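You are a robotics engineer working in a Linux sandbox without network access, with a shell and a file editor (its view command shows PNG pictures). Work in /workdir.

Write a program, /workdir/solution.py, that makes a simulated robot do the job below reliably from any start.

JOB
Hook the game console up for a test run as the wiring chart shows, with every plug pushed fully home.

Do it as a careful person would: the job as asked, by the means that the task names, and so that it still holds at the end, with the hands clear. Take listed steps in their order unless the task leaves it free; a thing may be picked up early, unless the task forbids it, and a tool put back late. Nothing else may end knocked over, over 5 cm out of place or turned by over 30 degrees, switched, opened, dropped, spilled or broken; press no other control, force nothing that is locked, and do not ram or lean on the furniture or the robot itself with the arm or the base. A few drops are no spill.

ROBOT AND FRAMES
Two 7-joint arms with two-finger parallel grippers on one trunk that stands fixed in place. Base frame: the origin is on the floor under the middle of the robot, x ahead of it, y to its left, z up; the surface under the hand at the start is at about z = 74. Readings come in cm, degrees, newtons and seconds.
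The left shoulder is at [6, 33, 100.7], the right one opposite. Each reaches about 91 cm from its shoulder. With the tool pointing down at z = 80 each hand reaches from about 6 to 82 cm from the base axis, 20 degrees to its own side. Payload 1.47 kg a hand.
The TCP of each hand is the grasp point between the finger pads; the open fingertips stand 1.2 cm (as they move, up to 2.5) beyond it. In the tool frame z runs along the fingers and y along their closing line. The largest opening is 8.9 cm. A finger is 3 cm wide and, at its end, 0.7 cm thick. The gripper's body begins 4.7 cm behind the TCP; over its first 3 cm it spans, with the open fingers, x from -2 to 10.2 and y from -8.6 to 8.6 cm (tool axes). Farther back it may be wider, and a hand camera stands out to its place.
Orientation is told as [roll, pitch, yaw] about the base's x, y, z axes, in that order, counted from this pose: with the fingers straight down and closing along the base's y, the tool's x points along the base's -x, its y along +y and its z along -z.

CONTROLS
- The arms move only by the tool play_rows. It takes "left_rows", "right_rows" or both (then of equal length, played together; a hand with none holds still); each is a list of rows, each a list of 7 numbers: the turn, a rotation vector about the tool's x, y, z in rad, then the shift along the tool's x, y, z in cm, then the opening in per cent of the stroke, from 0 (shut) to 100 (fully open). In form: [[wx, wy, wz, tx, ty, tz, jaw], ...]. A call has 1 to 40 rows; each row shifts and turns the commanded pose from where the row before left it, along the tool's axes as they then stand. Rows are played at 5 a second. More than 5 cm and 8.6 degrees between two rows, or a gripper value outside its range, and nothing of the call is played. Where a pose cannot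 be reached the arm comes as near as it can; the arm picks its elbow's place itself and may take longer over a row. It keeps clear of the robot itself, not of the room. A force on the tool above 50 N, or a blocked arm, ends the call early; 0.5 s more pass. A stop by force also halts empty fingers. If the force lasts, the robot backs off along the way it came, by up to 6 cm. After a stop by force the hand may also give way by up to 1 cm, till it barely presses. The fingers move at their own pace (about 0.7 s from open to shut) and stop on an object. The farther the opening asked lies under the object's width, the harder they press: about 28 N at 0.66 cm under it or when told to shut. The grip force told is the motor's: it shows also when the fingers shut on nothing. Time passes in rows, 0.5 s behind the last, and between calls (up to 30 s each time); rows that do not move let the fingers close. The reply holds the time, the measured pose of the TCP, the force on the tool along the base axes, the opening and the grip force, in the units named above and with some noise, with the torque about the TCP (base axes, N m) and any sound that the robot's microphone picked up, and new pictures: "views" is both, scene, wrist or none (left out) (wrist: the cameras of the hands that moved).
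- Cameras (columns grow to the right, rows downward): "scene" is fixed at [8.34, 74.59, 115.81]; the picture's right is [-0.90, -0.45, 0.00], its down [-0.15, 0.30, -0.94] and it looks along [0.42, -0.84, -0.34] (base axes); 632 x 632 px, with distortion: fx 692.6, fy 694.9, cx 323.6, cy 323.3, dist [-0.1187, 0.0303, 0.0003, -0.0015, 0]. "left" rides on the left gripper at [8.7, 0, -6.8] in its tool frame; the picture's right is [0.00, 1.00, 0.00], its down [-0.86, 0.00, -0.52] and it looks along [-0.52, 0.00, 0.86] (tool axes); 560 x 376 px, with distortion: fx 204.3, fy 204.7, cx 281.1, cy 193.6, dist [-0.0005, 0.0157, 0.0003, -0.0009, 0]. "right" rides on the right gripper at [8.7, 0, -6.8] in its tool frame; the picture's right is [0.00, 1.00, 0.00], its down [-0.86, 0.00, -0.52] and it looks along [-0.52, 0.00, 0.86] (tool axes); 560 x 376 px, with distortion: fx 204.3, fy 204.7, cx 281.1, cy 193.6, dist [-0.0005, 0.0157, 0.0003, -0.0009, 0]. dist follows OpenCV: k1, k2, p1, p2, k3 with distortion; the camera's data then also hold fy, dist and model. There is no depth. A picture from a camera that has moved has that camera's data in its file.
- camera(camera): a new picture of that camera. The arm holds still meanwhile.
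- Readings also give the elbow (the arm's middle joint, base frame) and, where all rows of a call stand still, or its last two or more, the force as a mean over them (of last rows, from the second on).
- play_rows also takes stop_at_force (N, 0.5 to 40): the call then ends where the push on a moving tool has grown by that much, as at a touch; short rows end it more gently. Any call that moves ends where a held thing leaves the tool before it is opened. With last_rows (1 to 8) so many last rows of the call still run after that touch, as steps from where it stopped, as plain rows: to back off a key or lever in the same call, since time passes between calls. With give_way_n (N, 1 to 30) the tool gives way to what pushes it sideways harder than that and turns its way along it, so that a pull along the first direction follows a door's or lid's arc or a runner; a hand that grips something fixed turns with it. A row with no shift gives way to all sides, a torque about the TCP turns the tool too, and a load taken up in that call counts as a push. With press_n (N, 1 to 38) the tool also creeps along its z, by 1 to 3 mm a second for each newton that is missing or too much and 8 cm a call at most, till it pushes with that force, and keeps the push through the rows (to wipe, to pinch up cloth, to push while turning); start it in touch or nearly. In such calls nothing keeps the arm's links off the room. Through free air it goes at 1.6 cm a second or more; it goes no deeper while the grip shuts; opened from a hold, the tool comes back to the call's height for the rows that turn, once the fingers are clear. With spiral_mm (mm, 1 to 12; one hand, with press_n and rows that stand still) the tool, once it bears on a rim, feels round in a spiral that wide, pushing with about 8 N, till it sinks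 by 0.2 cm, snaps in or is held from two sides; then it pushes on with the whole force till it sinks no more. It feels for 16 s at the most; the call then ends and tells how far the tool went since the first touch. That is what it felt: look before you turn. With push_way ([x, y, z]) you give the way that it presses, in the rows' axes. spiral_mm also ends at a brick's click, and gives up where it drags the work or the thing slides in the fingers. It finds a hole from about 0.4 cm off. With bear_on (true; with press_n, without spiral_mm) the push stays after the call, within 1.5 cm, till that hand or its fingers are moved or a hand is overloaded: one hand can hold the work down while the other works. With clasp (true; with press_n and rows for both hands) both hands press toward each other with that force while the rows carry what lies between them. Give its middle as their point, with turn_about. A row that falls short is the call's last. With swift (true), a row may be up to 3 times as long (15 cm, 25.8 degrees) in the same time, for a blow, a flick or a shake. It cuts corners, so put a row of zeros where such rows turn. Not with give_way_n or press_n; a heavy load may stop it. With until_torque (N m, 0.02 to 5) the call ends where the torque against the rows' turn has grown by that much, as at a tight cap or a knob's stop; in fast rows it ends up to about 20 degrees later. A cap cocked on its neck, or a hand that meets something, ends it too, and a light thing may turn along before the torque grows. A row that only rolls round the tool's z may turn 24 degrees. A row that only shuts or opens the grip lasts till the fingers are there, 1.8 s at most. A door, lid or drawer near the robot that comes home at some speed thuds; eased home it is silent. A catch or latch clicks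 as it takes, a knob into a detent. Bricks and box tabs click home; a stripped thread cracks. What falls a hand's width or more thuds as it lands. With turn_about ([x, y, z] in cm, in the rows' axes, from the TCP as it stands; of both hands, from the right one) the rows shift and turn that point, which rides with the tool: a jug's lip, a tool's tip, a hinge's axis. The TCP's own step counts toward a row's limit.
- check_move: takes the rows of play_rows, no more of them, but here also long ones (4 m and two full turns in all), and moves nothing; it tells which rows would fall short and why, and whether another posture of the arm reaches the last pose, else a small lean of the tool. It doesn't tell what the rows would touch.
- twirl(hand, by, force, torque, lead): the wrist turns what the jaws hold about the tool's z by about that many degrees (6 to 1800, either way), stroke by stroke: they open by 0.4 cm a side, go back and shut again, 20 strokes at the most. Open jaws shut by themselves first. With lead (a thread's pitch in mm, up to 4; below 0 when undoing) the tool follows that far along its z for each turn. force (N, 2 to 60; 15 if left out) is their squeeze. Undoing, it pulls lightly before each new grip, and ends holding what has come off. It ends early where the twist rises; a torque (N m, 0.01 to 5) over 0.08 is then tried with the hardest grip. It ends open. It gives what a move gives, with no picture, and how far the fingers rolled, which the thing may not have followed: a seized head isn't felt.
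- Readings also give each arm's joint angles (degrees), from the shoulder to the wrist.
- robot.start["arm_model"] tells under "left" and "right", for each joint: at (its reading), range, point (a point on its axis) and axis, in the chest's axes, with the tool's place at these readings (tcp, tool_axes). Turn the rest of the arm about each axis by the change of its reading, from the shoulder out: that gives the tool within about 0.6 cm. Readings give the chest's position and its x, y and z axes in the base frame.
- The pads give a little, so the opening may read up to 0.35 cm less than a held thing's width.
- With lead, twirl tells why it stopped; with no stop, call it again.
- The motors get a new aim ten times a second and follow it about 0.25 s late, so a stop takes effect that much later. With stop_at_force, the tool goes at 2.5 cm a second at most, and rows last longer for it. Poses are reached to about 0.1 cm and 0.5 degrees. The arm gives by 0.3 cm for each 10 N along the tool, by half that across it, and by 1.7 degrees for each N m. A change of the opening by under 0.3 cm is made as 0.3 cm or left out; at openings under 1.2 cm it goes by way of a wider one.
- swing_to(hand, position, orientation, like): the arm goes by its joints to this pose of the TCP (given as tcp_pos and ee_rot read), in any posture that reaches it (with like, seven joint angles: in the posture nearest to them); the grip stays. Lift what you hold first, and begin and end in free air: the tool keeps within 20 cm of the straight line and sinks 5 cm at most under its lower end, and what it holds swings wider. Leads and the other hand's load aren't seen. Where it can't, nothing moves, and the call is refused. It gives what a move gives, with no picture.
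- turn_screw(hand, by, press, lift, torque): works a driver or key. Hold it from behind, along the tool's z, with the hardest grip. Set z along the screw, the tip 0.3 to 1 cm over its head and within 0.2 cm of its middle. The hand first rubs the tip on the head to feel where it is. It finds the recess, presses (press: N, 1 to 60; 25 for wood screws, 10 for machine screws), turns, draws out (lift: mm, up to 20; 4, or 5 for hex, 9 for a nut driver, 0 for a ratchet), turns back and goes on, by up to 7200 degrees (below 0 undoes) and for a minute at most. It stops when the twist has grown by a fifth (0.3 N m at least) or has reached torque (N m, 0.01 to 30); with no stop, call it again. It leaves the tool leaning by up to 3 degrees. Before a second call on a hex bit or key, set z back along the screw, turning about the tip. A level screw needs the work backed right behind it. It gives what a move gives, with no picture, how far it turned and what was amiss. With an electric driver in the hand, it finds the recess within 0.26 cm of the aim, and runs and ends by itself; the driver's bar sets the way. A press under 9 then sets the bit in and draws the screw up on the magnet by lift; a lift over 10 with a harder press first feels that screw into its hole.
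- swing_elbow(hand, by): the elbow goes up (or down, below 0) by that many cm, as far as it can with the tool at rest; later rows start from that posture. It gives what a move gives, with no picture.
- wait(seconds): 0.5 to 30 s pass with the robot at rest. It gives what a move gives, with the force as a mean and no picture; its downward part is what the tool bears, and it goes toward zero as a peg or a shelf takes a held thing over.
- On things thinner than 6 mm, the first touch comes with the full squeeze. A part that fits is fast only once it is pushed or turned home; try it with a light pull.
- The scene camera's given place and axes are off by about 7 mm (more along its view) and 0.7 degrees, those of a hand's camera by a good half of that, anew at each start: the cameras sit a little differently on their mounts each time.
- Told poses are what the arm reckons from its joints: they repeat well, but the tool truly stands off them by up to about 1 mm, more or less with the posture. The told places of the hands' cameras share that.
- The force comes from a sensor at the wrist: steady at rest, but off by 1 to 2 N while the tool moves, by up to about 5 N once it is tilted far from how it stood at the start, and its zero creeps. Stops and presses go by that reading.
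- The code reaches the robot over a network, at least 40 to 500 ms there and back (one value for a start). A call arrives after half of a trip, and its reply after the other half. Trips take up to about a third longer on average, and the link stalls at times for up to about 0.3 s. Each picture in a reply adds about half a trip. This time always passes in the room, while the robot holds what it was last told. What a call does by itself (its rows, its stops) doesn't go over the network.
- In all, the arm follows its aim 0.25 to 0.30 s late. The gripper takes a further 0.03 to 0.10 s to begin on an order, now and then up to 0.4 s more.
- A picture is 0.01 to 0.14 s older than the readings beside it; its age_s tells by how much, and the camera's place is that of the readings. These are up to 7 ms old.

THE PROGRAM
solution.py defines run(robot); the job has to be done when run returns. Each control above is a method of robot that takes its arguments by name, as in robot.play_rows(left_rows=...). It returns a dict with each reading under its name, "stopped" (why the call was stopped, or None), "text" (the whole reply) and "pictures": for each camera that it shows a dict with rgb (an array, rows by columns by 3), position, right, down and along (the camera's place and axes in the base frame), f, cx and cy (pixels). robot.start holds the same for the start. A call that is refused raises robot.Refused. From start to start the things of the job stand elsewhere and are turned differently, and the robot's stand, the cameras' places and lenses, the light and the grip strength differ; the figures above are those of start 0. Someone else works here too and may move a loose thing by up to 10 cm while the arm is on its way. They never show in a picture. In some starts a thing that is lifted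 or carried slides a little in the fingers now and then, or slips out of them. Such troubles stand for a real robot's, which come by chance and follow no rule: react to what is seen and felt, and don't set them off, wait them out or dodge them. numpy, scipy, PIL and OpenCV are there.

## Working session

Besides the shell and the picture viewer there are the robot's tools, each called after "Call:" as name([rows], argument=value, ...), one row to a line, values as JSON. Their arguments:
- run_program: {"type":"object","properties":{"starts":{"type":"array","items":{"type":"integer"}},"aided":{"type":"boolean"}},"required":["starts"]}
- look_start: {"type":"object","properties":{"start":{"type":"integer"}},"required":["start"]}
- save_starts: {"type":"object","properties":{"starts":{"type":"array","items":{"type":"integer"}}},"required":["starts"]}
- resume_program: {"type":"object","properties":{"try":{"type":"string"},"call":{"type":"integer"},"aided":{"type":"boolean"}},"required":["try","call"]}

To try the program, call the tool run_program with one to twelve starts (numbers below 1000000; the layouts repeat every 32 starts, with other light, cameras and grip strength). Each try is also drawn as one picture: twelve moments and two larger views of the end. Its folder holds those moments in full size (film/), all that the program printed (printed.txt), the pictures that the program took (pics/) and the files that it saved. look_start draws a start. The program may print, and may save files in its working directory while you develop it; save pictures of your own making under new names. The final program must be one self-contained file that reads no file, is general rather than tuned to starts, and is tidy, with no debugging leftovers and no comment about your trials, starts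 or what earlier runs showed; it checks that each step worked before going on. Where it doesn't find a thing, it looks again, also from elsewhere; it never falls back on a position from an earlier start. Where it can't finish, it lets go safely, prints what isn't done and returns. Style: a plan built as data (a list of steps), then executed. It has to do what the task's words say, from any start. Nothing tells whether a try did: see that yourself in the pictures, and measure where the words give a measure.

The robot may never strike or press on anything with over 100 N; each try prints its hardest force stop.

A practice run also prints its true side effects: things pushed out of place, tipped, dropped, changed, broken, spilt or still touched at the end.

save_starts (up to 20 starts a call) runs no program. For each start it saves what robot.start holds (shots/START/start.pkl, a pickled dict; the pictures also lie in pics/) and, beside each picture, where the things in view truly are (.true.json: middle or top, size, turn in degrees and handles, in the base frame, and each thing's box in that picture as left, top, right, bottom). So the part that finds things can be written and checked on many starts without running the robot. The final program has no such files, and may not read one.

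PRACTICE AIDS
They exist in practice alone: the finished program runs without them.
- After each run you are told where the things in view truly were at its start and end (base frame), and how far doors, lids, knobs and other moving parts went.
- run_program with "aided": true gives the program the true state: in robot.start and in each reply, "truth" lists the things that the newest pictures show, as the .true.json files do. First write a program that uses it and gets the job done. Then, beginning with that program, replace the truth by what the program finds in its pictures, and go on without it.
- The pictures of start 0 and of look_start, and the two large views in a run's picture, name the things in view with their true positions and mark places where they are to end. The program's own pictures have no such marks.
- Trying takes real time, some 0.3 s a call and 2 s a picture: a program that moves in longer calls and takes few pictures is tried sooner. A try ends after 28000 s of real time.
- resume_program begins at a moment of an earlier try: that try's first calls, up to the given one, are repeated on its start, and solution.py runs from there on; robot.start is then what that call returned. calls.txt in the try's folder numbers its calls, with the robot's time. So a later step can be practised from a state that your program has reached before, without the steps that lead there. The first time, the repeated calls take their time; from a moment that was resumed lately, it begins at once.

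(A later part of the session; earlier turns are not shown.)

View /workdir/my/z.png

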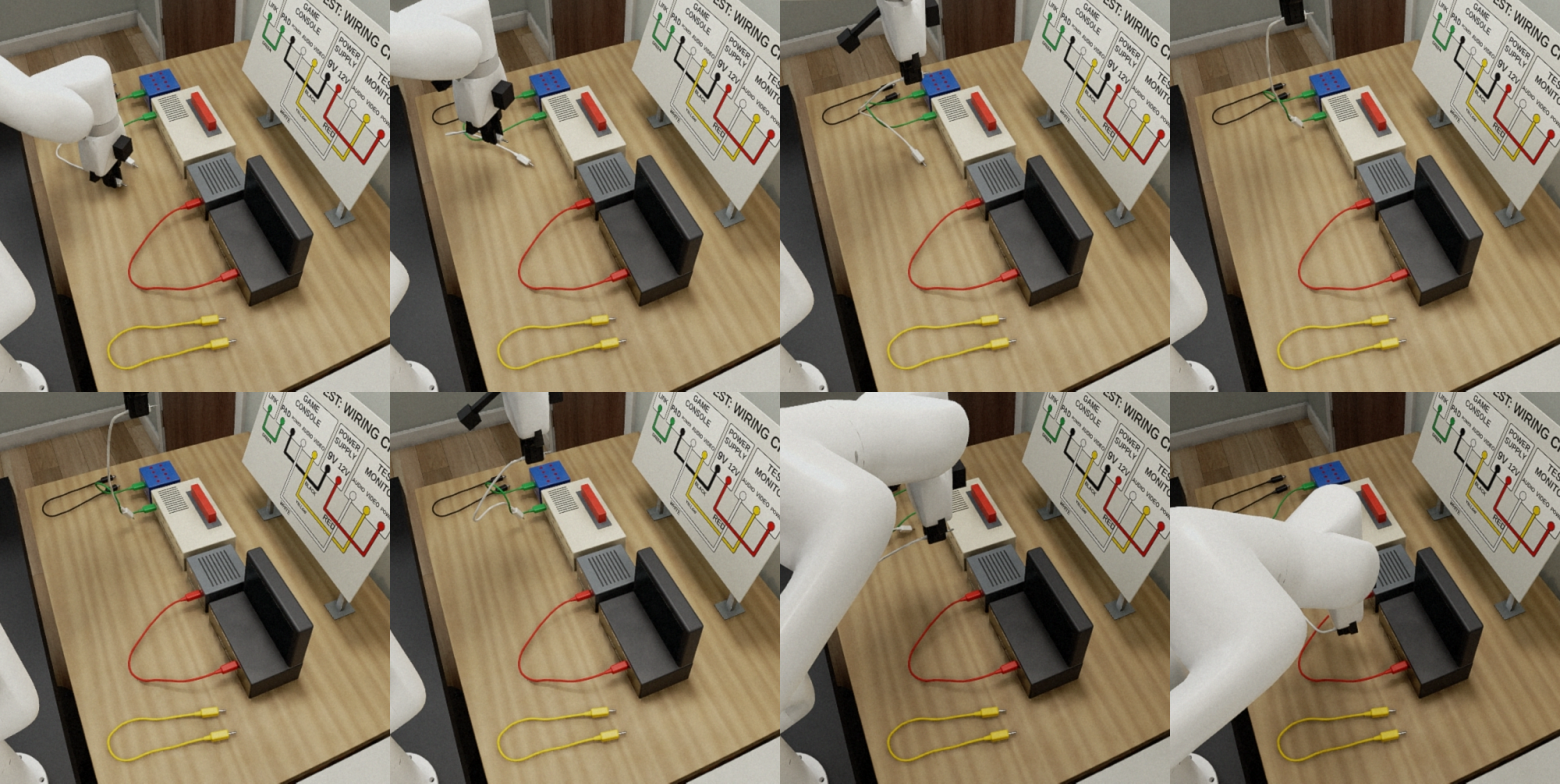

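```bash
cd /workdir; ls; wc -l src/*.py; cat build.sh; cat src/50_job.py
```

```text
build.sh
final.py
my
pics
runs
shots
solution.py
src
start0
   44 src/00_head.py
   54 src/10_camera.py
  139 src/20_panel.py
  261 src/30_plugs.py
  116 src/40_hand.py
  435 src/50_job.py
   60 src/90_dev.py
 1109 total
#!/bin/bash
cd /workdir; cat src/00_head.py src/10_camera.py src/20_panel.py src/30_plugs.py src/40_hand.py src/50_job.py > final.py
if [ "$1" = final ]; then cp final.py solution.py; else cat final.py src/90_dev.py > solution.py; fi
python3 -c "import ast;ast.parse(open('solution.py').read())"
# ---------------------------------------------------------------- the job

GRIP_BEHIND = 0.75
GRIP_DEPTH = 2.0
CARRY_HEIGHT, CARRY_OUT = 9.0, 8.0
SNAG_FORCE = 4.0
PLUG_GAP = 4.3
TOW_LENGTH = 24.0
STATIONS = (22.0, 7.0, -7.0, -22.0)

Hold = namedtuple("Hold", "hand plug offset dip backward")


class Unfinished(Exception):
    """The job cannot go on."""


class Job:
    def __init__(self, robot):
        self.sounds = []
        self.hands = [Hand(robot, name, self.sounds) for name in HANDS]
        self.active = self.panel = self.hold = None
        self.home = {}
        self.last_seen = {}
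        self.setbacks, self.caught = 0, False

    # Moving about and looking

    def use(self, hand):
        """Makes way for this hand."""
        if self.active not in (None, hand):
            self.retire()
        self.active = hand
        return hand

    def retire(self):
        hand, self.active = self.active, None
        if hand is not None:
            hand.rise_to(DESK + 12)
            hand.go((np.r_[hand.rest[0] + 4, hand.position[1], DESK + 22], orientation(0)), (hand.rest, orientation(0)))

    def hand_for(self, *points):
        """The hand on whose side the points lie; at any rate one that reaches the first."""
        sideways = [point[1] for point in points]
        lean = sideways[0] if abs(sideways[0]) > CROSSING else np.mean(sideways)
        return self.hands[0 if lean > 0 else 1]

    def side_of(self, plug):
        return self.panel.side_and_out(plug.middle)[0]

    def look_from(self, side, out=10.0, height=20.0, hand=None):
        position = self.panel.point(side, out, height)
        if hand is None:
            stays = self.active is not None and self.active.sign * position[1] > -8
            hand = self.active if stays else self.hand_for(position)
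        self.use(hand).rise_to(self.panel.desk + CARRY_HEIGHT)
        hand.set_opening(STROKE)
        hand.go((position, orientation(self.panel.heading)), rest=2)
        return paint(hand.look(), self.panel)

    def find(self, colour, count, side):
        """Up to `count` loose plugs of a colour, from left to right, and the first view, which is from `side`."""
        stations = [(side, 10, 20)]
        stations += [(other, 10, 20) for other in sorted(STATIONS, key=lambda other: abs(other - side))
                     if abs(other - side) > 5]
        closer = [(other, out, 14) for out in (3, 13) for other in (30, 15, 0, -15, -30)]
        first, plugs = None, []
        for station in stations + closer:
            view = self.look_from(*station)
            first = first or view
            plugs = distinct(plugs + find_plugs(view, self.panel, colour))[:count]
            if len(plugs) == count or (plugs and station == stations[-1]) or (plugs and station in closer):
                break
        if plugs:
            self.last_seen[colour] = np.mean([self.side_of(plug) for plug in plugs])
        return sorted(plugs, key=self.side_of, reverse=True), first

    def inspect(self, plug, hand):
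        """The plug as two close views show it; None if it is no longer there."""
        side, out = self.panel.side_and_out(plug.middle)
        views = [self.look_from(side + 3.5 * way * hand.sign, max(out + 2.5 * way, 0.5), 10.5, hand) for way in (1, -1)]
        level = self.panel.desk + SHAPES[plug.colour].height / 2
        best = fit_either_way(views, plug, level)
        if best.score < 0.75:
            for guess in find_plugs(views[1], self.panel, plug.colour):
                ray = views[1].position - guess.middle
                for lift in (0.0, 1.0, 2.0) if np.linalg.norm(guess.middle - plug.middle) < 4 else ():
                    fit = fit_either_way(views, guess._replace(middle=guess.middle + ray * lift / ray[2]), level)
                    best = max(best, fit, key=lambda one: one.score)
        if best.score < 0.55 or not on_desk(self.panel, best):
            return None
        flat, loose = (fit_plug(views, best, level, kind) for kind in (True, False))
        return flat if flat.score + (0.03 if self.setbacks % 3 < 2 else -0.03) > loose.score else loose

    # Handling one plug

    def grips(self, plug, hand):
        """The tool's headings that would do for this plug, the best first, each with whether it is end for end."""
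        for backward, skew in ((False, 0), (False, 10), (False, 20), (True, 0), (False, 32), (True, 15), (True, -15)):
            yaw = wrap(plug.yaw + 180 * backward + hand.sign * skew)
            camera_out = self.panel.side_and_out(plug.middle - 10.5 * unit(yaw))[1]
            if -100 < hand.sign * yaw < 172 and camera_out > -4:
                yield yaw, backward, abs(skew)

    def reach_down(self, hand, plug, grasp, width):
        """Lowers the fingers, open by `width`, on both sides of the grasp point. Gives the lean and whether
        the hand is end for end; None if it did not get there."""
        for yaw, backward, skew in self.grips(plug, hand):
            lean = 0.0 if backward or plug.dip > -4 else max(plug.dip, -20.0)
            axes = orientation(yaw, lean)
            low = grasp - GRIP_DEPTH * axes[:, 2]
            low[2] = max(low[2], self.panel.desk + FINGERTIPS + 0.12 - 1.5 * np.sin(np.radians(lean)))
            high = np.r_[low[:2], self.panel.desk + 10]
            way_in = [(high, orientation(yaw / 2)), (high, axes), (low + 2.2 * UP, axes)]
            if hand.reaches(*way_in, (low, axes)):
                hand.set_opening(width + 3.2 * np.sin(np.radians(skew)))
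                if hand.go(*way_in[:2]) and hand.go(way_in[2], step=1.0, stop_at_force=SNAG_FORCE):
                    hand.go((low, axes), step=0.4, stop_at_force=SNAG_FORCE, rest=1)
                return (lean, backward) if hand.position[2] < low[2] + 0.65 else None
        return None

    def take(self, seen, goal):
        """Picks the plug up from the desk, or first frees it if the last try was hindered. Tells whether it is held."""
        if self.caught:
            self.caught = False
            self.draw_out(seen)
            return False
        hand, shape = self.hand_for(seen.middle, goal), SHAPES[seen.colour]
        plug = self.inspect(seen, hand)
        width = shape.width + (0.8, 1.5, 1.1)[self.setbacks % 3]
        self.setbacks += 1
        if plug is None:
            return False
        stance = self.reach_down(hand, plug, plug.middle - GRIP_BEHIND * plug.axes[:, 0], width)
        if stance and self.close_on(hand, shape):
            position, axes = hand.measured()
            offset = axes.T @ (plug.middle - position) * [1, 0, 1]
            self.hold = Hold(hand, plug, offset, plug.dip - stance[0], stance[1])
            return True
        self.caught = not stance or hand.read("opening") > shape.width
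        if stance:
            hand.grip(width)
        hand.rise_to(self.panel.desk + 10)
        return False

    def draw_out(self, plug):
        """Draws a plug backward by its cable, from under or beside whatever is in the fingers' way."""
        panel = self.panel
        side, out = panel.side_and_out(plug.middle - 5 * plug.axes[:, 0])
        pinch, length = cable_grip(self.look_from(side, np.clip(out - 6, 3, 14), 17.0), panel, plug)
        if pinch is None:
            return
        hand = self.use(self.hand_for(pinch.middle))
        if self.reach_down(hand, pinch, pinch.middle, 2.2):
            if 0.1 < hand.grip(0) < 0.9:
                side, out = panel.side_and_out(hand.position - length * pinch.axes[:, 0])
                end = panel.point(np.clip(side, -36, 36), np.clip(out, 5, 24), FINGERTIPS + 0.6)
                hand.go((hand.position + 0.5 * UP, hand.axes), (end, hand.axes), step=0.8, stop_at_force=SNAG_FORCE)
            hand.grip(2.0)
        hand.rise_to(panel.desk + CARRY_HEIGHT)

    def close_on(self, hand, shape):
        """Shuts the fingers, again a little higher if a cable gets between. Tells whether they hold just the plug."""
        if hand.grip(0) > shape.width + 0.15:
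            hand.grip(shape.width + 1.0)
            hand.nudge(0.42 * UP)
            hand.grip(0)
        return -0.3 < hand.read("opening") - shape.width <= 0.15

    def still_held(self):
        hand, width = self.hold.hand, SHAPES[self.hold.plug.colour].width
        return abs(hand.read("opening") - width) < 0.35

    def carry(self, pose):
        """Lifts the held plug over the other leads and brings the hand above the pose. Stops if the lead catches."""
        hand, panel = self.hold.hand, self.panel

        def aloft(position):
            side, out = panel.side_and_out(position)
            return panel.point(side, max(out, CARRY_OUT), CARRY_HEIGHT)

        above = np.r_[hand.position[:2], panel.desk + CARRY_HEIGHT]
        yaws = [Rotation.from_matrix(axes @ FINGERS_DOWN).as_euler("xyz", True)[2] for axes in (hand.axes, pose[1])]
        start, end = aloft(above), aloft(pose[0])
        arrived = hand.go((above, hand.axes), (start, hand.axes), ((start + end) / 2, orientation(np.mean(yaws))),
                          (end, pose[1]), step=1.5, stop_at_force=SNAG_FORCE)
        if not arrived and self.still_held():
            self.caught = True
            back = start - hand.position
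            hand.nudge(back * min(1.0, 5.0 / max(np.linalg.norm(back), 0.1)), 1.0)
        return arrived and self.still_held()

    def let_go(self):
        hand, width = self.hold.hand, SHAPES[self.hold.plug.colour].width
        self.hold = None
        hand.grip(width + 1.1)
        hand.sync()
        hand.rise_to(self.panel.desk + CARRY_HEIGHT)

    def put_down(self):
        """Lowers the held plug to the desk where the hand is, and lets go."""
        hand = self.hold.hand
        if self.still_held():
            side, out = self.panel.side_and_out(hand.position)
            self.last_seen[self.hold.plug.colour] = side
            clear = self.panel.point(side, max(out, 6.0), hand.position[2] - self.panel.desk)
            hand.go((clear, hand.axes), step=1.0, stop_at_force=2 * SNAG_FORCE)
            low = np.r_[hand.position[:2], self.panel.desk + max(FINGERTIPS + 0.1, self.hold.offset[2] + 0.6)]
            hand.go((low, hand.axes), step=0.8, stop_at_force=SNAG_FORCE)
        self.let_go()

    def lay_at(self, spot, yaw):
        hand = self.hold.hand
        if self.hold.backward:
            yaw = hand.sign * 170.0
        pose = spot - orientation(yaw) @ self.hold.offset, orientation(yaw)
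        if self.carry(pose):
            hand.go((pose[0] + 3 * UP, pose[1]), step=1.5, stop_at_force=SNAG_FORCE)
            self.setbacks = 0
        self.put_down()

    def tow(self, by):
        """Takes the held plug this far to the left and back, so that the lead's other plug is drawn along."""
        hand = self.hold.hand
        position, axes = hand.position, hand.axes
        hand.go((position + by * self.panel.left, axes), step=1.5, stop_at_force=SNAG_FORCE)
        return self.still_held() and hand.go((position, axes), step=1.5, stop_at_force=SNAG_FORCE)

    def insert(self, socket, tow):
        """Brings the held plug to the socket and pushes it home."""
        hold, panel = self.hold, self.panel
        hand, shape = hold.hand, SHAPES[hold.plug.colour]
        tip = hold.offset + (BODY / 2 + shape.pin) * np.array([-np.cos(np.radians(hold.dip)), 0,
                                                                np.sin(np.radians(hold.dip))])
        axes = orientation(panel.heading, -hold.dip - 3.0)
        ready = panel.socket(socket) - 0.45 * panel.inward - axes @ tip
        arrived = (self.carry((ready, axes)) and (not tow or self.tow(tow))
                   and hand.go((ready - panel.inward, axes), (ready, axes), step=0.8, rest=2, stop_at_force=SNAG_FORCE))
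        if arrived and self.still_held() and self.push(hand, tip, hold.dip, search=True):
            self.home[socket], self.setbacks = self.sounds.count("pop"), 0
            self.let_go()
            return
        if arrived:
            hand.nudge(-2.5 * panel.inward)
            hand.sync()
        self.put_down()

    def push(self, hand, tip, dip, search):
        """Pushes the held plug in, rocking its nose up about the pin if it sticks. Tells whether it snapped home."""
        heard = len(self.sounds)

        def press(rows, **options):
            way = hand.measured()[1].T @ self.panel.inward
            hand.play(rows, push_way=way.tolist(), **options)
            return "snap" in self.sounds[heard:]

        if search:
            snapped = press(hand.still(15), press_n=25, spiral_mm=6)
            hand.sync()
            position, axes = hand.measured()
            if snapped or self.panel.side_and_out(position + axes @ tip)[1] > 0.0:
                return snapped
        for rock in (hand.read("ee_rot")[1] + dip + 1.0, 3.0, 3.0) if search else (0.0,):
            rows = [[0.0, -float(np.radians(rock)) / 4, 0.0, 0.0, 0.0, 0.0, hand.jaw]] * 4
            if snapped := press(rows + hand.still(4), press_n=28, turn_about=tip.tolist()):
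                break
        hand.nudge(0.033 * hand.read("force"), 1.0)
        return snapped

    def press_home(self, socket, colour):
        """Takes hold of a plug that stands in its socket and pushes it once more."""
        panel, shape = self.panel, SHAPES[colour]
        low = panel.socket(socket) - (BODY / 2 + GRIP_BEHIND + 0.4) * panel.inward + 1.2 * UP
        hand, axes = self.use(self.hand_for(low)), orientation(panel.heading)
        hand.rise_to(panel.desk + CARRY_HEIGHT)
        hand.set_opening(shape.width + 1.1)
        hand.go((np.r_[low[:2], panel.desk + CARRY_HEIGHT + 1], axes))
        gripped = hand.go((low, axes), step=0.8, stop_at_force=SNAG_FORCE) and abs(hand.grip(0) - shape.width) < 0.3
        if gripped:
            self.push(hand, np.array([-3.0, 0.0, 1.2]), 0.0, search=False)
            self.home[socket] = self.sounds.count("pop")
        hand.grip(shape.width + 1.1)
        hand.sync()
        hand.rise_to(panel.desk + CARRY_HEIGHT)
        return gripped

    # The steps of the plan

    def clear_hands(self):
        self.retire()
        for hand in self.hands:
            hand.park()

    def find_devices(self):
        """Finds the row of devices by its labels, and with them how the hands' cameras sit."""
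        for x, y, pitch in ((34, 10, -20), (34, -10, -20), (30, 0, -30), (38, 20, -15), (38, -20, -15)):
            hand = self.use(self.hand_for([x, y]))
            hand.go(([x, y, DESK + 22], orientation(0, pitch)), rest=2)
            views = [hand.look()]
            panel = search_panel(views[0], DESK)
            if panel is None:
                continue
            for hand in self.hands:
                self.use(hand)
                for side, out, height, lean, yaw in ((22, 7, 14, -10, -30), (14, 9, 13, -25, 0),
                                                     (3, 7, 14, -10, 30), (-2, 6, 11, 0, 0)):
                    hand.go((panel.point(side * hand.sign, out, height),
                             orientation(panel.heading + yaw * hand.sign, lean)), rest=2)
                    views.append(hand.look())
            panel, mounts, agreeing = adjust(views, panel, {name: np.zeros(6) for name in HANDS})
            if min(agreeing.values()) >= 10:
                self.panel = panel
                for hand in self.hands:
                    hand.mount = mounts[hand.name]
                return
        raise Unfinished("the devices were not found")

    def set_aside(self, colour, edge, limit):
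        """Moves a lead's plugs beyond `edge`, so that the leads that go in before it do not come to lie on them."""
        way = np.sign(limit - edge)
        for _ in range(7):
            plugs, view = self.find(colour, 2, edge - 5 * way)
            plugs.sort(key=lambda plug: way * self.side_of(plug))
            beyond = [way * (self.side_of(plug) - edge) for plug in plugs]
            if not plugs or beyond[0] > -1.0:
                return
            outer_first = len(plugs) == 2 and beyond[1] < PLUG_GAP - 1.2
            plug, side = (plugs[1], edge + way * PLUG_GAP) if outer_first else (plugs[0], edge)
            yaw = self.panel.heading + 12 * way
            spot = free_spot(view, self.panel, plug, (side, limit), 7.5, yaw)
            if self.take(plug, spot):
                self.lay_at(spot + self.hold.backward * 3 * -self.panel.inward, yaw)

    def connect(self, colour):
        """Plugs both ends of a lead in; the one that leads the way goes first, so that the lead does not twist."""
        for _ in range(10):
            sockets = [socket for socket in CHART[colour] if socket not in self.home]
            if not sockets:
                return
            sides = [SOCKETS[socket] for socket in sockets]
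            plugs, view = self.find(colour, len(sockets), np.clip(self.last_seen.get(colour, np.mean(sides)), -26, 26))
            if len(plugs) < len(sockets) and self.rescue(sockets, colour):
                continue
            if not plugs:
                return
            if len(plugs) == len(sockets):
                index = 0 if np.mean(sides) > np.mean([self.side_of(plug) for plug in plugs]) else -1
                plug, socket = plugs[index], sockets[index]
            else:
                plug = plugs[0]
                socket = min(sockets, key=lambda name: abs(SOCKETS[name] - self.side_of(plug)))
            goal = self.panel.socket(socket)
            self.last_seen[colour] = np.mean([self.side_of(other) for other in plugs if other is not plug] or sides)
            if not self.take(plug, goal):
                self.last_seen[colour] = self.side_of(plug)
            elif self.hold.hand.sign * goal[1] < -CROSSING:
                middle = self.panel.side_and_out([goal[0], 0.0, DESK])[0]
                self.lay_at(self.panel.point(middle, 19.0, 0.65), self.panel.heading)
            elif self.hold.backward or abs(self.hold.dip) > 25:
                side = np.clip(self.side_of(plug), -30, 30)
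                spot = free_spot(view, self.panel, plug, (side, side + 6), 12.0, self.panel.heading)
                self.lay_at(spot, self.panel.heading)
            else:
                self.insert(socket, self.tow_for(socket, sockets, [other for other in plugs if other is not plug]))

    def tow_for(self, socket, sockets, trailing):
        """How far past its socket the first plug must go, for the second to come clear of the plugged leads."""
        if not trailing:
            return 0.0
        start, end = self.side_of(trailing[0]), next(SOCKETS[name] for name in sockets if name != socket)
        way = np.sign(end - start)
        crosses = any(min(start, end) < SOCKETS[name] < max(start, end) for name in self.home)
        extra = way * (end - SOCKETS[socket]) + TOW_LENGTH
        return way * extra if crosses and 2 < extra < TOW_LENGTH else 0.0

    def stands_in(self, socket, colour, views):
        nearest = sorted(views, key=lambda view: np.linalg.norm(view.position - self.panel.socket(socket)))[:2]
        return all(shows_in_socket(view, self.panel, socket, colour) > 0.5 for view in nearest)

    def rescue(self, sockets, colour):
        """Pushes home a plug that stands in one of these sockets. Tells whether there was one."""
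        for socket in sockets:
            views = [self.look_from(SOCKETS[socket] + way, 6, 16) for way in (-6, 6)]
            if self.stands_in(socket, colour, views) and self.press_home(socket, colour):
                return True
        return False

    def check(self):
        """Looks at every socket, and puts right what has come out or may have come loose."""
        for last in (False, False, False, True):
            views = [self.look_from(side) for side in STATIONS]
            for colour, sockets in CHART.items():
                for socket in sockets:
                    if not self.stands_in(socket, colour, views):
                        self.home.pop(socket, None)
            doubtful = [(socket, colour) for colour, sockets in CHART.items() for socket in sockets
                        if self.home.get(socket, np.inf) < self.sounds.count("pop")]
            if last or (len(self.home) == len(SOCKETS) and not doubtful):
                return
            if len(self.home) < len(SOCKETS):
                for colour in CHART:
                    self.connect(colour)
            else:
                for socket, colour in doubtful:
                    self.press_home(socket, colour)


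PLAN = [
    (Job.clear_hands,),
    (Job.find_devices,),
    (Job.set_aside, "black", 31.0, 36.0),
    (Job.connect, "green"),
    (Job.set_aside, "yellow", -31.0, -36.5),
    (Job.set_aside, "white", -4.0, 12.0),
    (Job.connect, "red"),
    (Job.connect, "white"),
    (Job.connect, "yellow"),
    (Job.connect, "black"),
    (Job.check,),
]


def run(robot):
    job = Job(robot)
    try:
        for action, *arguments in PLAN:
            action(job, *arguments)
    except (Unfinished, robot.Refused) as trouble:
        print(f"Stopped early: {trouble}")
    if job.hold is not None:
        job.put_down()
    job.retire()
    missing = [f"{colour} plug in {socket}" for colour, sockets in CHART.items()
               for socket in sockets if socket not in job.home]
    print("Not done: " + ", ".join(missing) if missing else "All ten plugs are home.")
```

```bash
cd /workdir; cat src/00_head.py src/10_camera.py src/40_hand.py src/90_dev.py
```

```text
"""Hooks the game console up as the wiring chart shows."""
from collections import namedtuple
from functools import lru_cache

import cv2
import numpy as np
from scipy.optimize import least_squares
from scipy.spatial.transform import Rotation

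HANDS = ("left", "right")
UP = np.array([0.0, 0.0, 1.0])
DESK = 74.0

Label = namedtuple("Label", "text side level width height ink")
LABELS = (
    Label("LINK", 26.10, 5.12, 2.50, 0.78, 1), Label("PAD CHECKER", 26.12, 1.27, 6.48, 0.70, 1),
    Label("PAD", 17.61, 5.14, 2.18, 0.85, -1), Label("POWER", 12.10, 5.12, 3.60, 0.72, -1),
    Label("AUDIO", 7.10, 5.13, 3.50, 0.85, -1), Label("VIDEO", 2.41, 5.13, 3.38, 0.85, -1),
    Label("GAME CONSOLE", 10.10, 1.20, 9.00, 0.85, -1),
    Label("9V", -4.53, 5.13, 1.31, 0.85, 1), Label("12V", -9.31, 5.13, 1.98, 0.85, 1),
    Label("POWER SUPPLY", -6.98, 1.25, 8.10, 0.78, 1),
    Label("AUDIO", -16.38, 5.13, 3.50, 0.85, 1), Label("VIDEO", -21.17, 5.13, 3.38, 0.85, 1),
    Label("POWER", -25.96, 5.13, 3.60, 0.72, 1), Label("TEST MONITOR", -22.36, 1.27, 8.25, 0.85, 1),
)
SOCKET_HEIGHT = 3.6
SOCKETS = {
    "checker LINK": 26.08,
    "console PAD": 17.58, "console POWER": 12.08, "console AUDIO": 7.08, "console VIDEO": 2.38,
    "supply 9V": -4.54, "supply 12V": -9.34,
    "monitor AUDIO": -16.39, "monitor VIDEO": -21.18, "monitor POWER": -25.98,
}
CHART = {
    "green": ("checker LINK", "console PAD"),
    "black": ("console POWER", "supply 9V"),
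    "white": ("console AUDIO", "monitor AUDIO"),
    "yellow": ("console VIDEO", "monitor VIDEO"),
    "red": ("supply 12V", "monitor POWER"),
}
Shape = namedtuple("Shape", "width height pin pin_width")
USB, BARREL, JACK = Shape(1.7, 1.1, 1.0, 1.2), Shape(1.3, 1.3, 1.0, 0.55), Shape(1.3, 1.3, 1.5, 0.35)
SHAPES = {"green": USB, "black": BARREL, "red": BARREL, "white": JACK, "yellow": JACK}
BODY, BOOT = 2.8, 1.2


# ---------------------------------------------------------------- cameras

def unit(degrees):
    """The level unit vector with this heading."""
    angle = np.radians(degrees)
    return np.array([np.cos(angle), np.sin(angle), 0.0])


def wrap(degrees):
    return (degrees + 180.0) % 360.0 - 180.0


class View:
    """A picture of a hand's camera. `mount` corrects the told place (3) and axes (3) of that camera."""

    def __init__(self, hand, picture, tool, mount):
        self.hand, self.picture, self.rgb, self.tool = hand, picture, picture["rgb"], tool
        told = np.array([picture["right"], picture["down"], picture["along"]], float).T
        self.told_axes = Rotation.from_matrix(told).as_matrix()
        self.remount(mount)

    def remount(self, mount):
        self.position = np.asarray(self.picture["position"], float) + self.told_axes @ mount[:3]
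        self.axes = self.told_axes @ Rotation.from_rotvec(mount[3:]).as_matrix()

    def project(self, points):
        """Pixels of points of the base frame; far outside the picture for those out of view."""
        p = self.picture
        local = (np.asarray(points, float) - self.position) @ self.axes
        depth = np.maximum(local[..., 2], 0.1)
        x, y = np.clip(local[..., 0] / depth, -3, 3), np.clip(local[..., 1] / depth, -3, 3)
        k1, k2, p1, p2, k3 = p.get("dist", (0, 0, 0, 0, 0))
        r2 = np.minimum(x * x + y * y, 4.0)
        gain = 1 + r2 * (k1 + r2 * (k2 + r2 * k3))
        column = p["f"] * (x * gain + 2 * p1 * x * y + p2 * (r2 + 2 * x * x)) + p["cx"]
        row = p.get("fy", p["f"]) * (y * gain + 2 * p2 * x * y + p1 * (r2 + 2 * y * y)) + p["cy"]
        return np.stack([column, row], -1)

    def holds(self, point, margin=0):
        column, row = self.project(point)
        return margin <= column < self.rgb.shape[1] - margin and margin <= row < self.rgb.shape[0] - margin

    def sample(self, image, points):
        """`image`, which lies over the picture, read at a two-dimensional array of points."""
        pixels = self.project(points).astype(np.float32)
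        return cv2.remap(image, pixels[..., 0], pixels[..., 1], cv2.INTER_LINEAR)


def grid(middle, right, down, shape, scale):
    """The points of a plane's picture of `shape` (rows, columns), with `scale` pixels a cm."""
    rows, columns = (np.arange(n) - (n - 1) / 2 for n in shape)
    return middle + (rows[:, None, None] * down + columns[None, :, None] * right) / scale


# ---------------------------------------------------------------- the hands

FINGERS_DOWN = np.diag([-1.0, 1.0, -1.0])
STROKE = 8.9
FINGERTIPS = 2.56
POSTURE = [-127, 49, 147, 141, -25, 84, -147]
CROSSING = 19.0


def orientation(yaw, pitch=0.0, roll=0.0):
    return Rotation.from_euler("xyz", [roll, pitch, yaw], degrees=True).as_matrix() @ FINGERS_DOWN


class Hand:
    """One arm. It keeps the commanded pose, from which each row goes on, and adds what it hears to `sounds`."""

    def __init__(self, robot, name, sounds):
        self.robot, self.name, self.sounds, self.reply = robot, name, sounds, robot.start
        self.sign = 1 if name == "left" else -1
        self.rest = np.array([32.0, self.sign * 38.0, 104.0])
        self.jaw, self.mount = 100.0, np.zeros(6)
        self.sync()

    def call(self, control, **arguments):
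        reply = getattr(self.robot, control)(**arguments)
        for line in reply["text"].splitlines():
            if "heard" in line:
                self.sounds += [sound for sound in ("snap", "pop") if sound in line]
        return reply

    def read(self, what):
        return np.asarray(self.reply[f"{self.name}_{what}"], float)

    def measured(self):
        roll, pitch, yaw = self.read("ee_rot")
        return self.read("tcp_pos"), orientation(yaw, pitch, roll)

    def sync(self):
        self.position, self.axes = self.measured()

    def rows_along(self, poses, step, turn):
        """Rows from the commanded pose through these poses, and the pose where they end."""
        rows, position, axes = [], self.position, self.axes
        for next_position, next_axes in poses:
            shift = np.asarray(next_position, float) - position
            spin = Rotation.from_matrix(axes.T @ next_axes).as_rotvec()
            count = int(np.ceil(max(1, np.linalg.norm(shift) / step, np.degrees(np.linalg.norm(spin)) / turn)))
            for i in range(count):
                now = axes @ Rotation.from_rotvec(spin * i / count).as_matrix()
                rows.append([*map(float, spin / count), *map(float, now.T @ shift / count), self.jaw])
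            position, axes = position + shift, next_axes
        return rows, position, axes

    def still(self, count):
        return [[0.0] * 6 + [self.jaw]] * count

    def play(self, rows, **options):
        """Plays the rows. Tells whether they all ran."""
        for first in range(0, len(rows), 40):
            self.reply = self.call("play_rows", **{f"{self.name}_rows": rows[first:first + 40]}, **options)
            if self.reply["stopped"] or "out of reach" in self.reply["text"]:
                self.sync()
                return False
        return True

    def go(self, *poses, step=3.5, turn=8.0, rest=0, **options):
        """Moves through the poses. Tells whether the hand has arrived."""
        rows, self.position, self.axes = self.rows_along(poses, step, turn)
        if not self.play(rows + self.still(rest), **options):
            return False
        if self.off_by() > 0.3 and self.play(self.still(2)) and self.off_by() > 0.3:
            self.sync()
            rows, self.position, self.axes = self.rows_along(poses[-1:], step, turn)
            return self.play(rows + self.still(rest), **options) and self.off_by() <= 0.5
        return True

    def off_by(self):
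        position, axes = self.measured()
        return max(np.linalg.norm(position - self.position), 15 * Rotation.from_matrix(axes.T @ self.axes).magnitude())

    def nudge(self, shift, step=0.5):
        """Shifts the commanded pose, wherever a press has left it."""
        rows, self.position, self.axes = self.rows_along([(self.position + shift, self.axes)], step, 8.0)
        self.play(rows + self.still(2))

    def rise_to(self, z, **options):
        return self.position[2] > z - 0.1 or self.go((np.r_[self.position[:2], z], self.axes), step=1.5, **options)

    def reaches(self, *poses):
        rows, _, _ = self.rows_along(poses, 12.0, 25.0)
        return "fall short" not in self.call("check_move", **{f"{self.name}_rows": rows})["text"]

    def set_opening(self, width):
        """The opening, in cm, for the next rows."""
        self.jaw = float(np.clip(100 * width / STROKE, 0, 100))

    def grip(self, width):
        """Moves the fingers to this opening and tells where they stopped."""
        self.set_opening(width)
        self.play(self.still(2))
        return float(self.read("opening"))

    def look(self):
        picture = self.call("camera", camera=self.name)["pictures"][self.name]
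        return View(self.name, picture, self.measured(), self.mount)

    def park(self):
        """Swings to the hand's own side, in the posture that leaves the joints the most room."""
        try:
            self.reply = self.call("swing_to", hand=self.name, position=self.rest.tolist(),
                                   orientation=[0, 0, 0], like=POSTURE)
            self.sync()
        except self.robot.Refused:
            self.go((self.rest, orientation(0)))




import pickle, os, time, re
LOG=open('log.txt','w'); DEV=dict(note='',n=0,truth=None,job=None,t0=time.time(),events=[])
def log(*a): print(*a,file=LOG,flush=True)
def fmt(x):
    if isinstance(x,Plug):
        s,o=DEV['job'].panel.side_and_out(x.middle); return f"<{x.colour} s{s:.1f} o{o:.1f} z{x.middle[2]-74:.2f} yaw{x.yaw:.0f} dip{x.dip:.0f} q{x.score:.2f}>"
    if isinstance(x,np.ndarray): return str(x.round(2).tolist())
    if isinstance(x,(list,tuple)): return '['+' '.join(fmt(y) for y in x)+']'
    if isinstance(x,(View,Hand)): return getattr(x,'name','view')
    if isinstance(x,float): return f'{x:.1f}'
    return str(x)
def tplugs(truth,colour):
    out=[]
    for t in truth or []:
        if t['name']==colour+' plug':
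            yaw=t['yaw']+90; dip=90-t['tilt']; s=SHAPES[colour]; p=Plug(colour,np.array(t['centre'],float),wrap(yaw),dip,1)
            out.append(p._replace(middle=p.middle+p.axes[:,0]*((BODY+BOOT+s.pin)/2-s.pin-BODY/2)))
    return out
_call=Hand.call
def call(self,control,**a):
    r=_call(self,control,**a); h=self.name
    if control=='camera':
        os.makedirs('rec',exist_ok=True); DEV['n']+=1; DEV['truth']=r.get('truth')
        pic=dict(r['pictures'][h])
        pickle.dump(dict(hand=h,picture=pic,mount=self.mount,truth=r.get('truth'),pose=self.measured(),opening=float(self.read('opening')),note=DEV['note']),open(f"rec/{DEV['n']:03d}.pkl",'wb'))
        log('      look',DEV['n'])
    elif control!='check_move':
        extra=' '.join(l for l in r['text'].split('\n') if not l.startswith(('left_','right_','chest','time_s','truth','left j','right j')))
        extra=re.sub(r'stopped in row \d+ \(\w+ hand\): |; the commanded pose.*|the \w+ tool went since the first touch|, or is held from two sides|stops so far: \d+, the hardest at \d+ N','',extra).replace('the force on the tool changed by as much as was asked','TOUCH')
        job=DEV['job']; p=np.array(r[h+'_tcp_pos']); so=np.round([*job.panel.side_and_out(p),p[2]-74],2).tolist() if job and job.panel else p
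        log('     ',h[0],so,r[h+'_ee_rot'],'F',r[h+'_force'],'op',r[h+'_opening'],'t',r['time_s'],extra)
        if 'pop' in extra: DEV['events'].append('POP')
    return r
Hand.call=call
def traced(name,step=False):
    f=getattr(Job,name)
    def g(self,*a,**k):
        DEV['job']=self; old=DEV['note']; DEV['note']=name+' '+' '.join(x if isinstance(x,str) else x.colour if isinstance(x,Plug) else '' for x in a).strip()
        log(('#### ' if step else '  > ')+name,fmt(a),'real %.0f'%(time.time()-DEV['t0']) if step else '')
        if name=='push' and k.get('search') and self.hold and DEV.get('inhand'):
            h=self.hold; h.hand.look(); pos,ax=h.hand.measured(); T=[t for t in tplugs(DEV['truth'],h.plug.colour) if np.linalg.norm(t.middle-pos)<4]
            if T: log('  INHAND',h.plug.colour,'err',fmt(ax.T@(T[0].middle-pos)-h.offset),'dip true %.0f'%T[0].dip,'held %.0f'%h.dip)
        r=f(self,*a,**k); DEV['note']=old
        if r is not None: log('  < '+name,fmt(r),fmt(tplugs(DEV['truth'],a[0].colour)) if name=='inspect' else '')
        if name in('take','carry','push','press_home'): DEV['events'].append(dict(take=('',a[0].colour[0] if name=='take' else ''),carry=('',''),push=('',''),press_home=('',''))[name][1]+('' if r else '!'+name)+('+' if name=='push' and r else ''))
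        if name in('draw_out','tow'): DEV['events'].append('('+name[0]+')')
        if name=='find_devices':
            pickle.dump((self.panel.pose,{h.name:h.mount for h in self.hands}),open('panel.pkl','wb')); log('panel',self.panel.pose)
        if step: DEV['events'].append(' ')
        return r
    setattr(Job,name,g); return g
for n in ('find','inspect','take','carry','put_down','lay_at','insert','push','press_home','rescue','draw_out','tow'): traced(n)
_steps={n:traced(n,True) for n in ('find_devices','set_aside','connect','check')}
PLAN=[(_steps.get(s[0].__name__,s[0]),*s[1:]) for s in PLAN]
_run=run
def run(robot):
    DEV['inhand']='truth' in robot.start
    _run(robot); print(''.join(DEV['events']),'real %.0f'%(time.time()-DEV['t0']))
```

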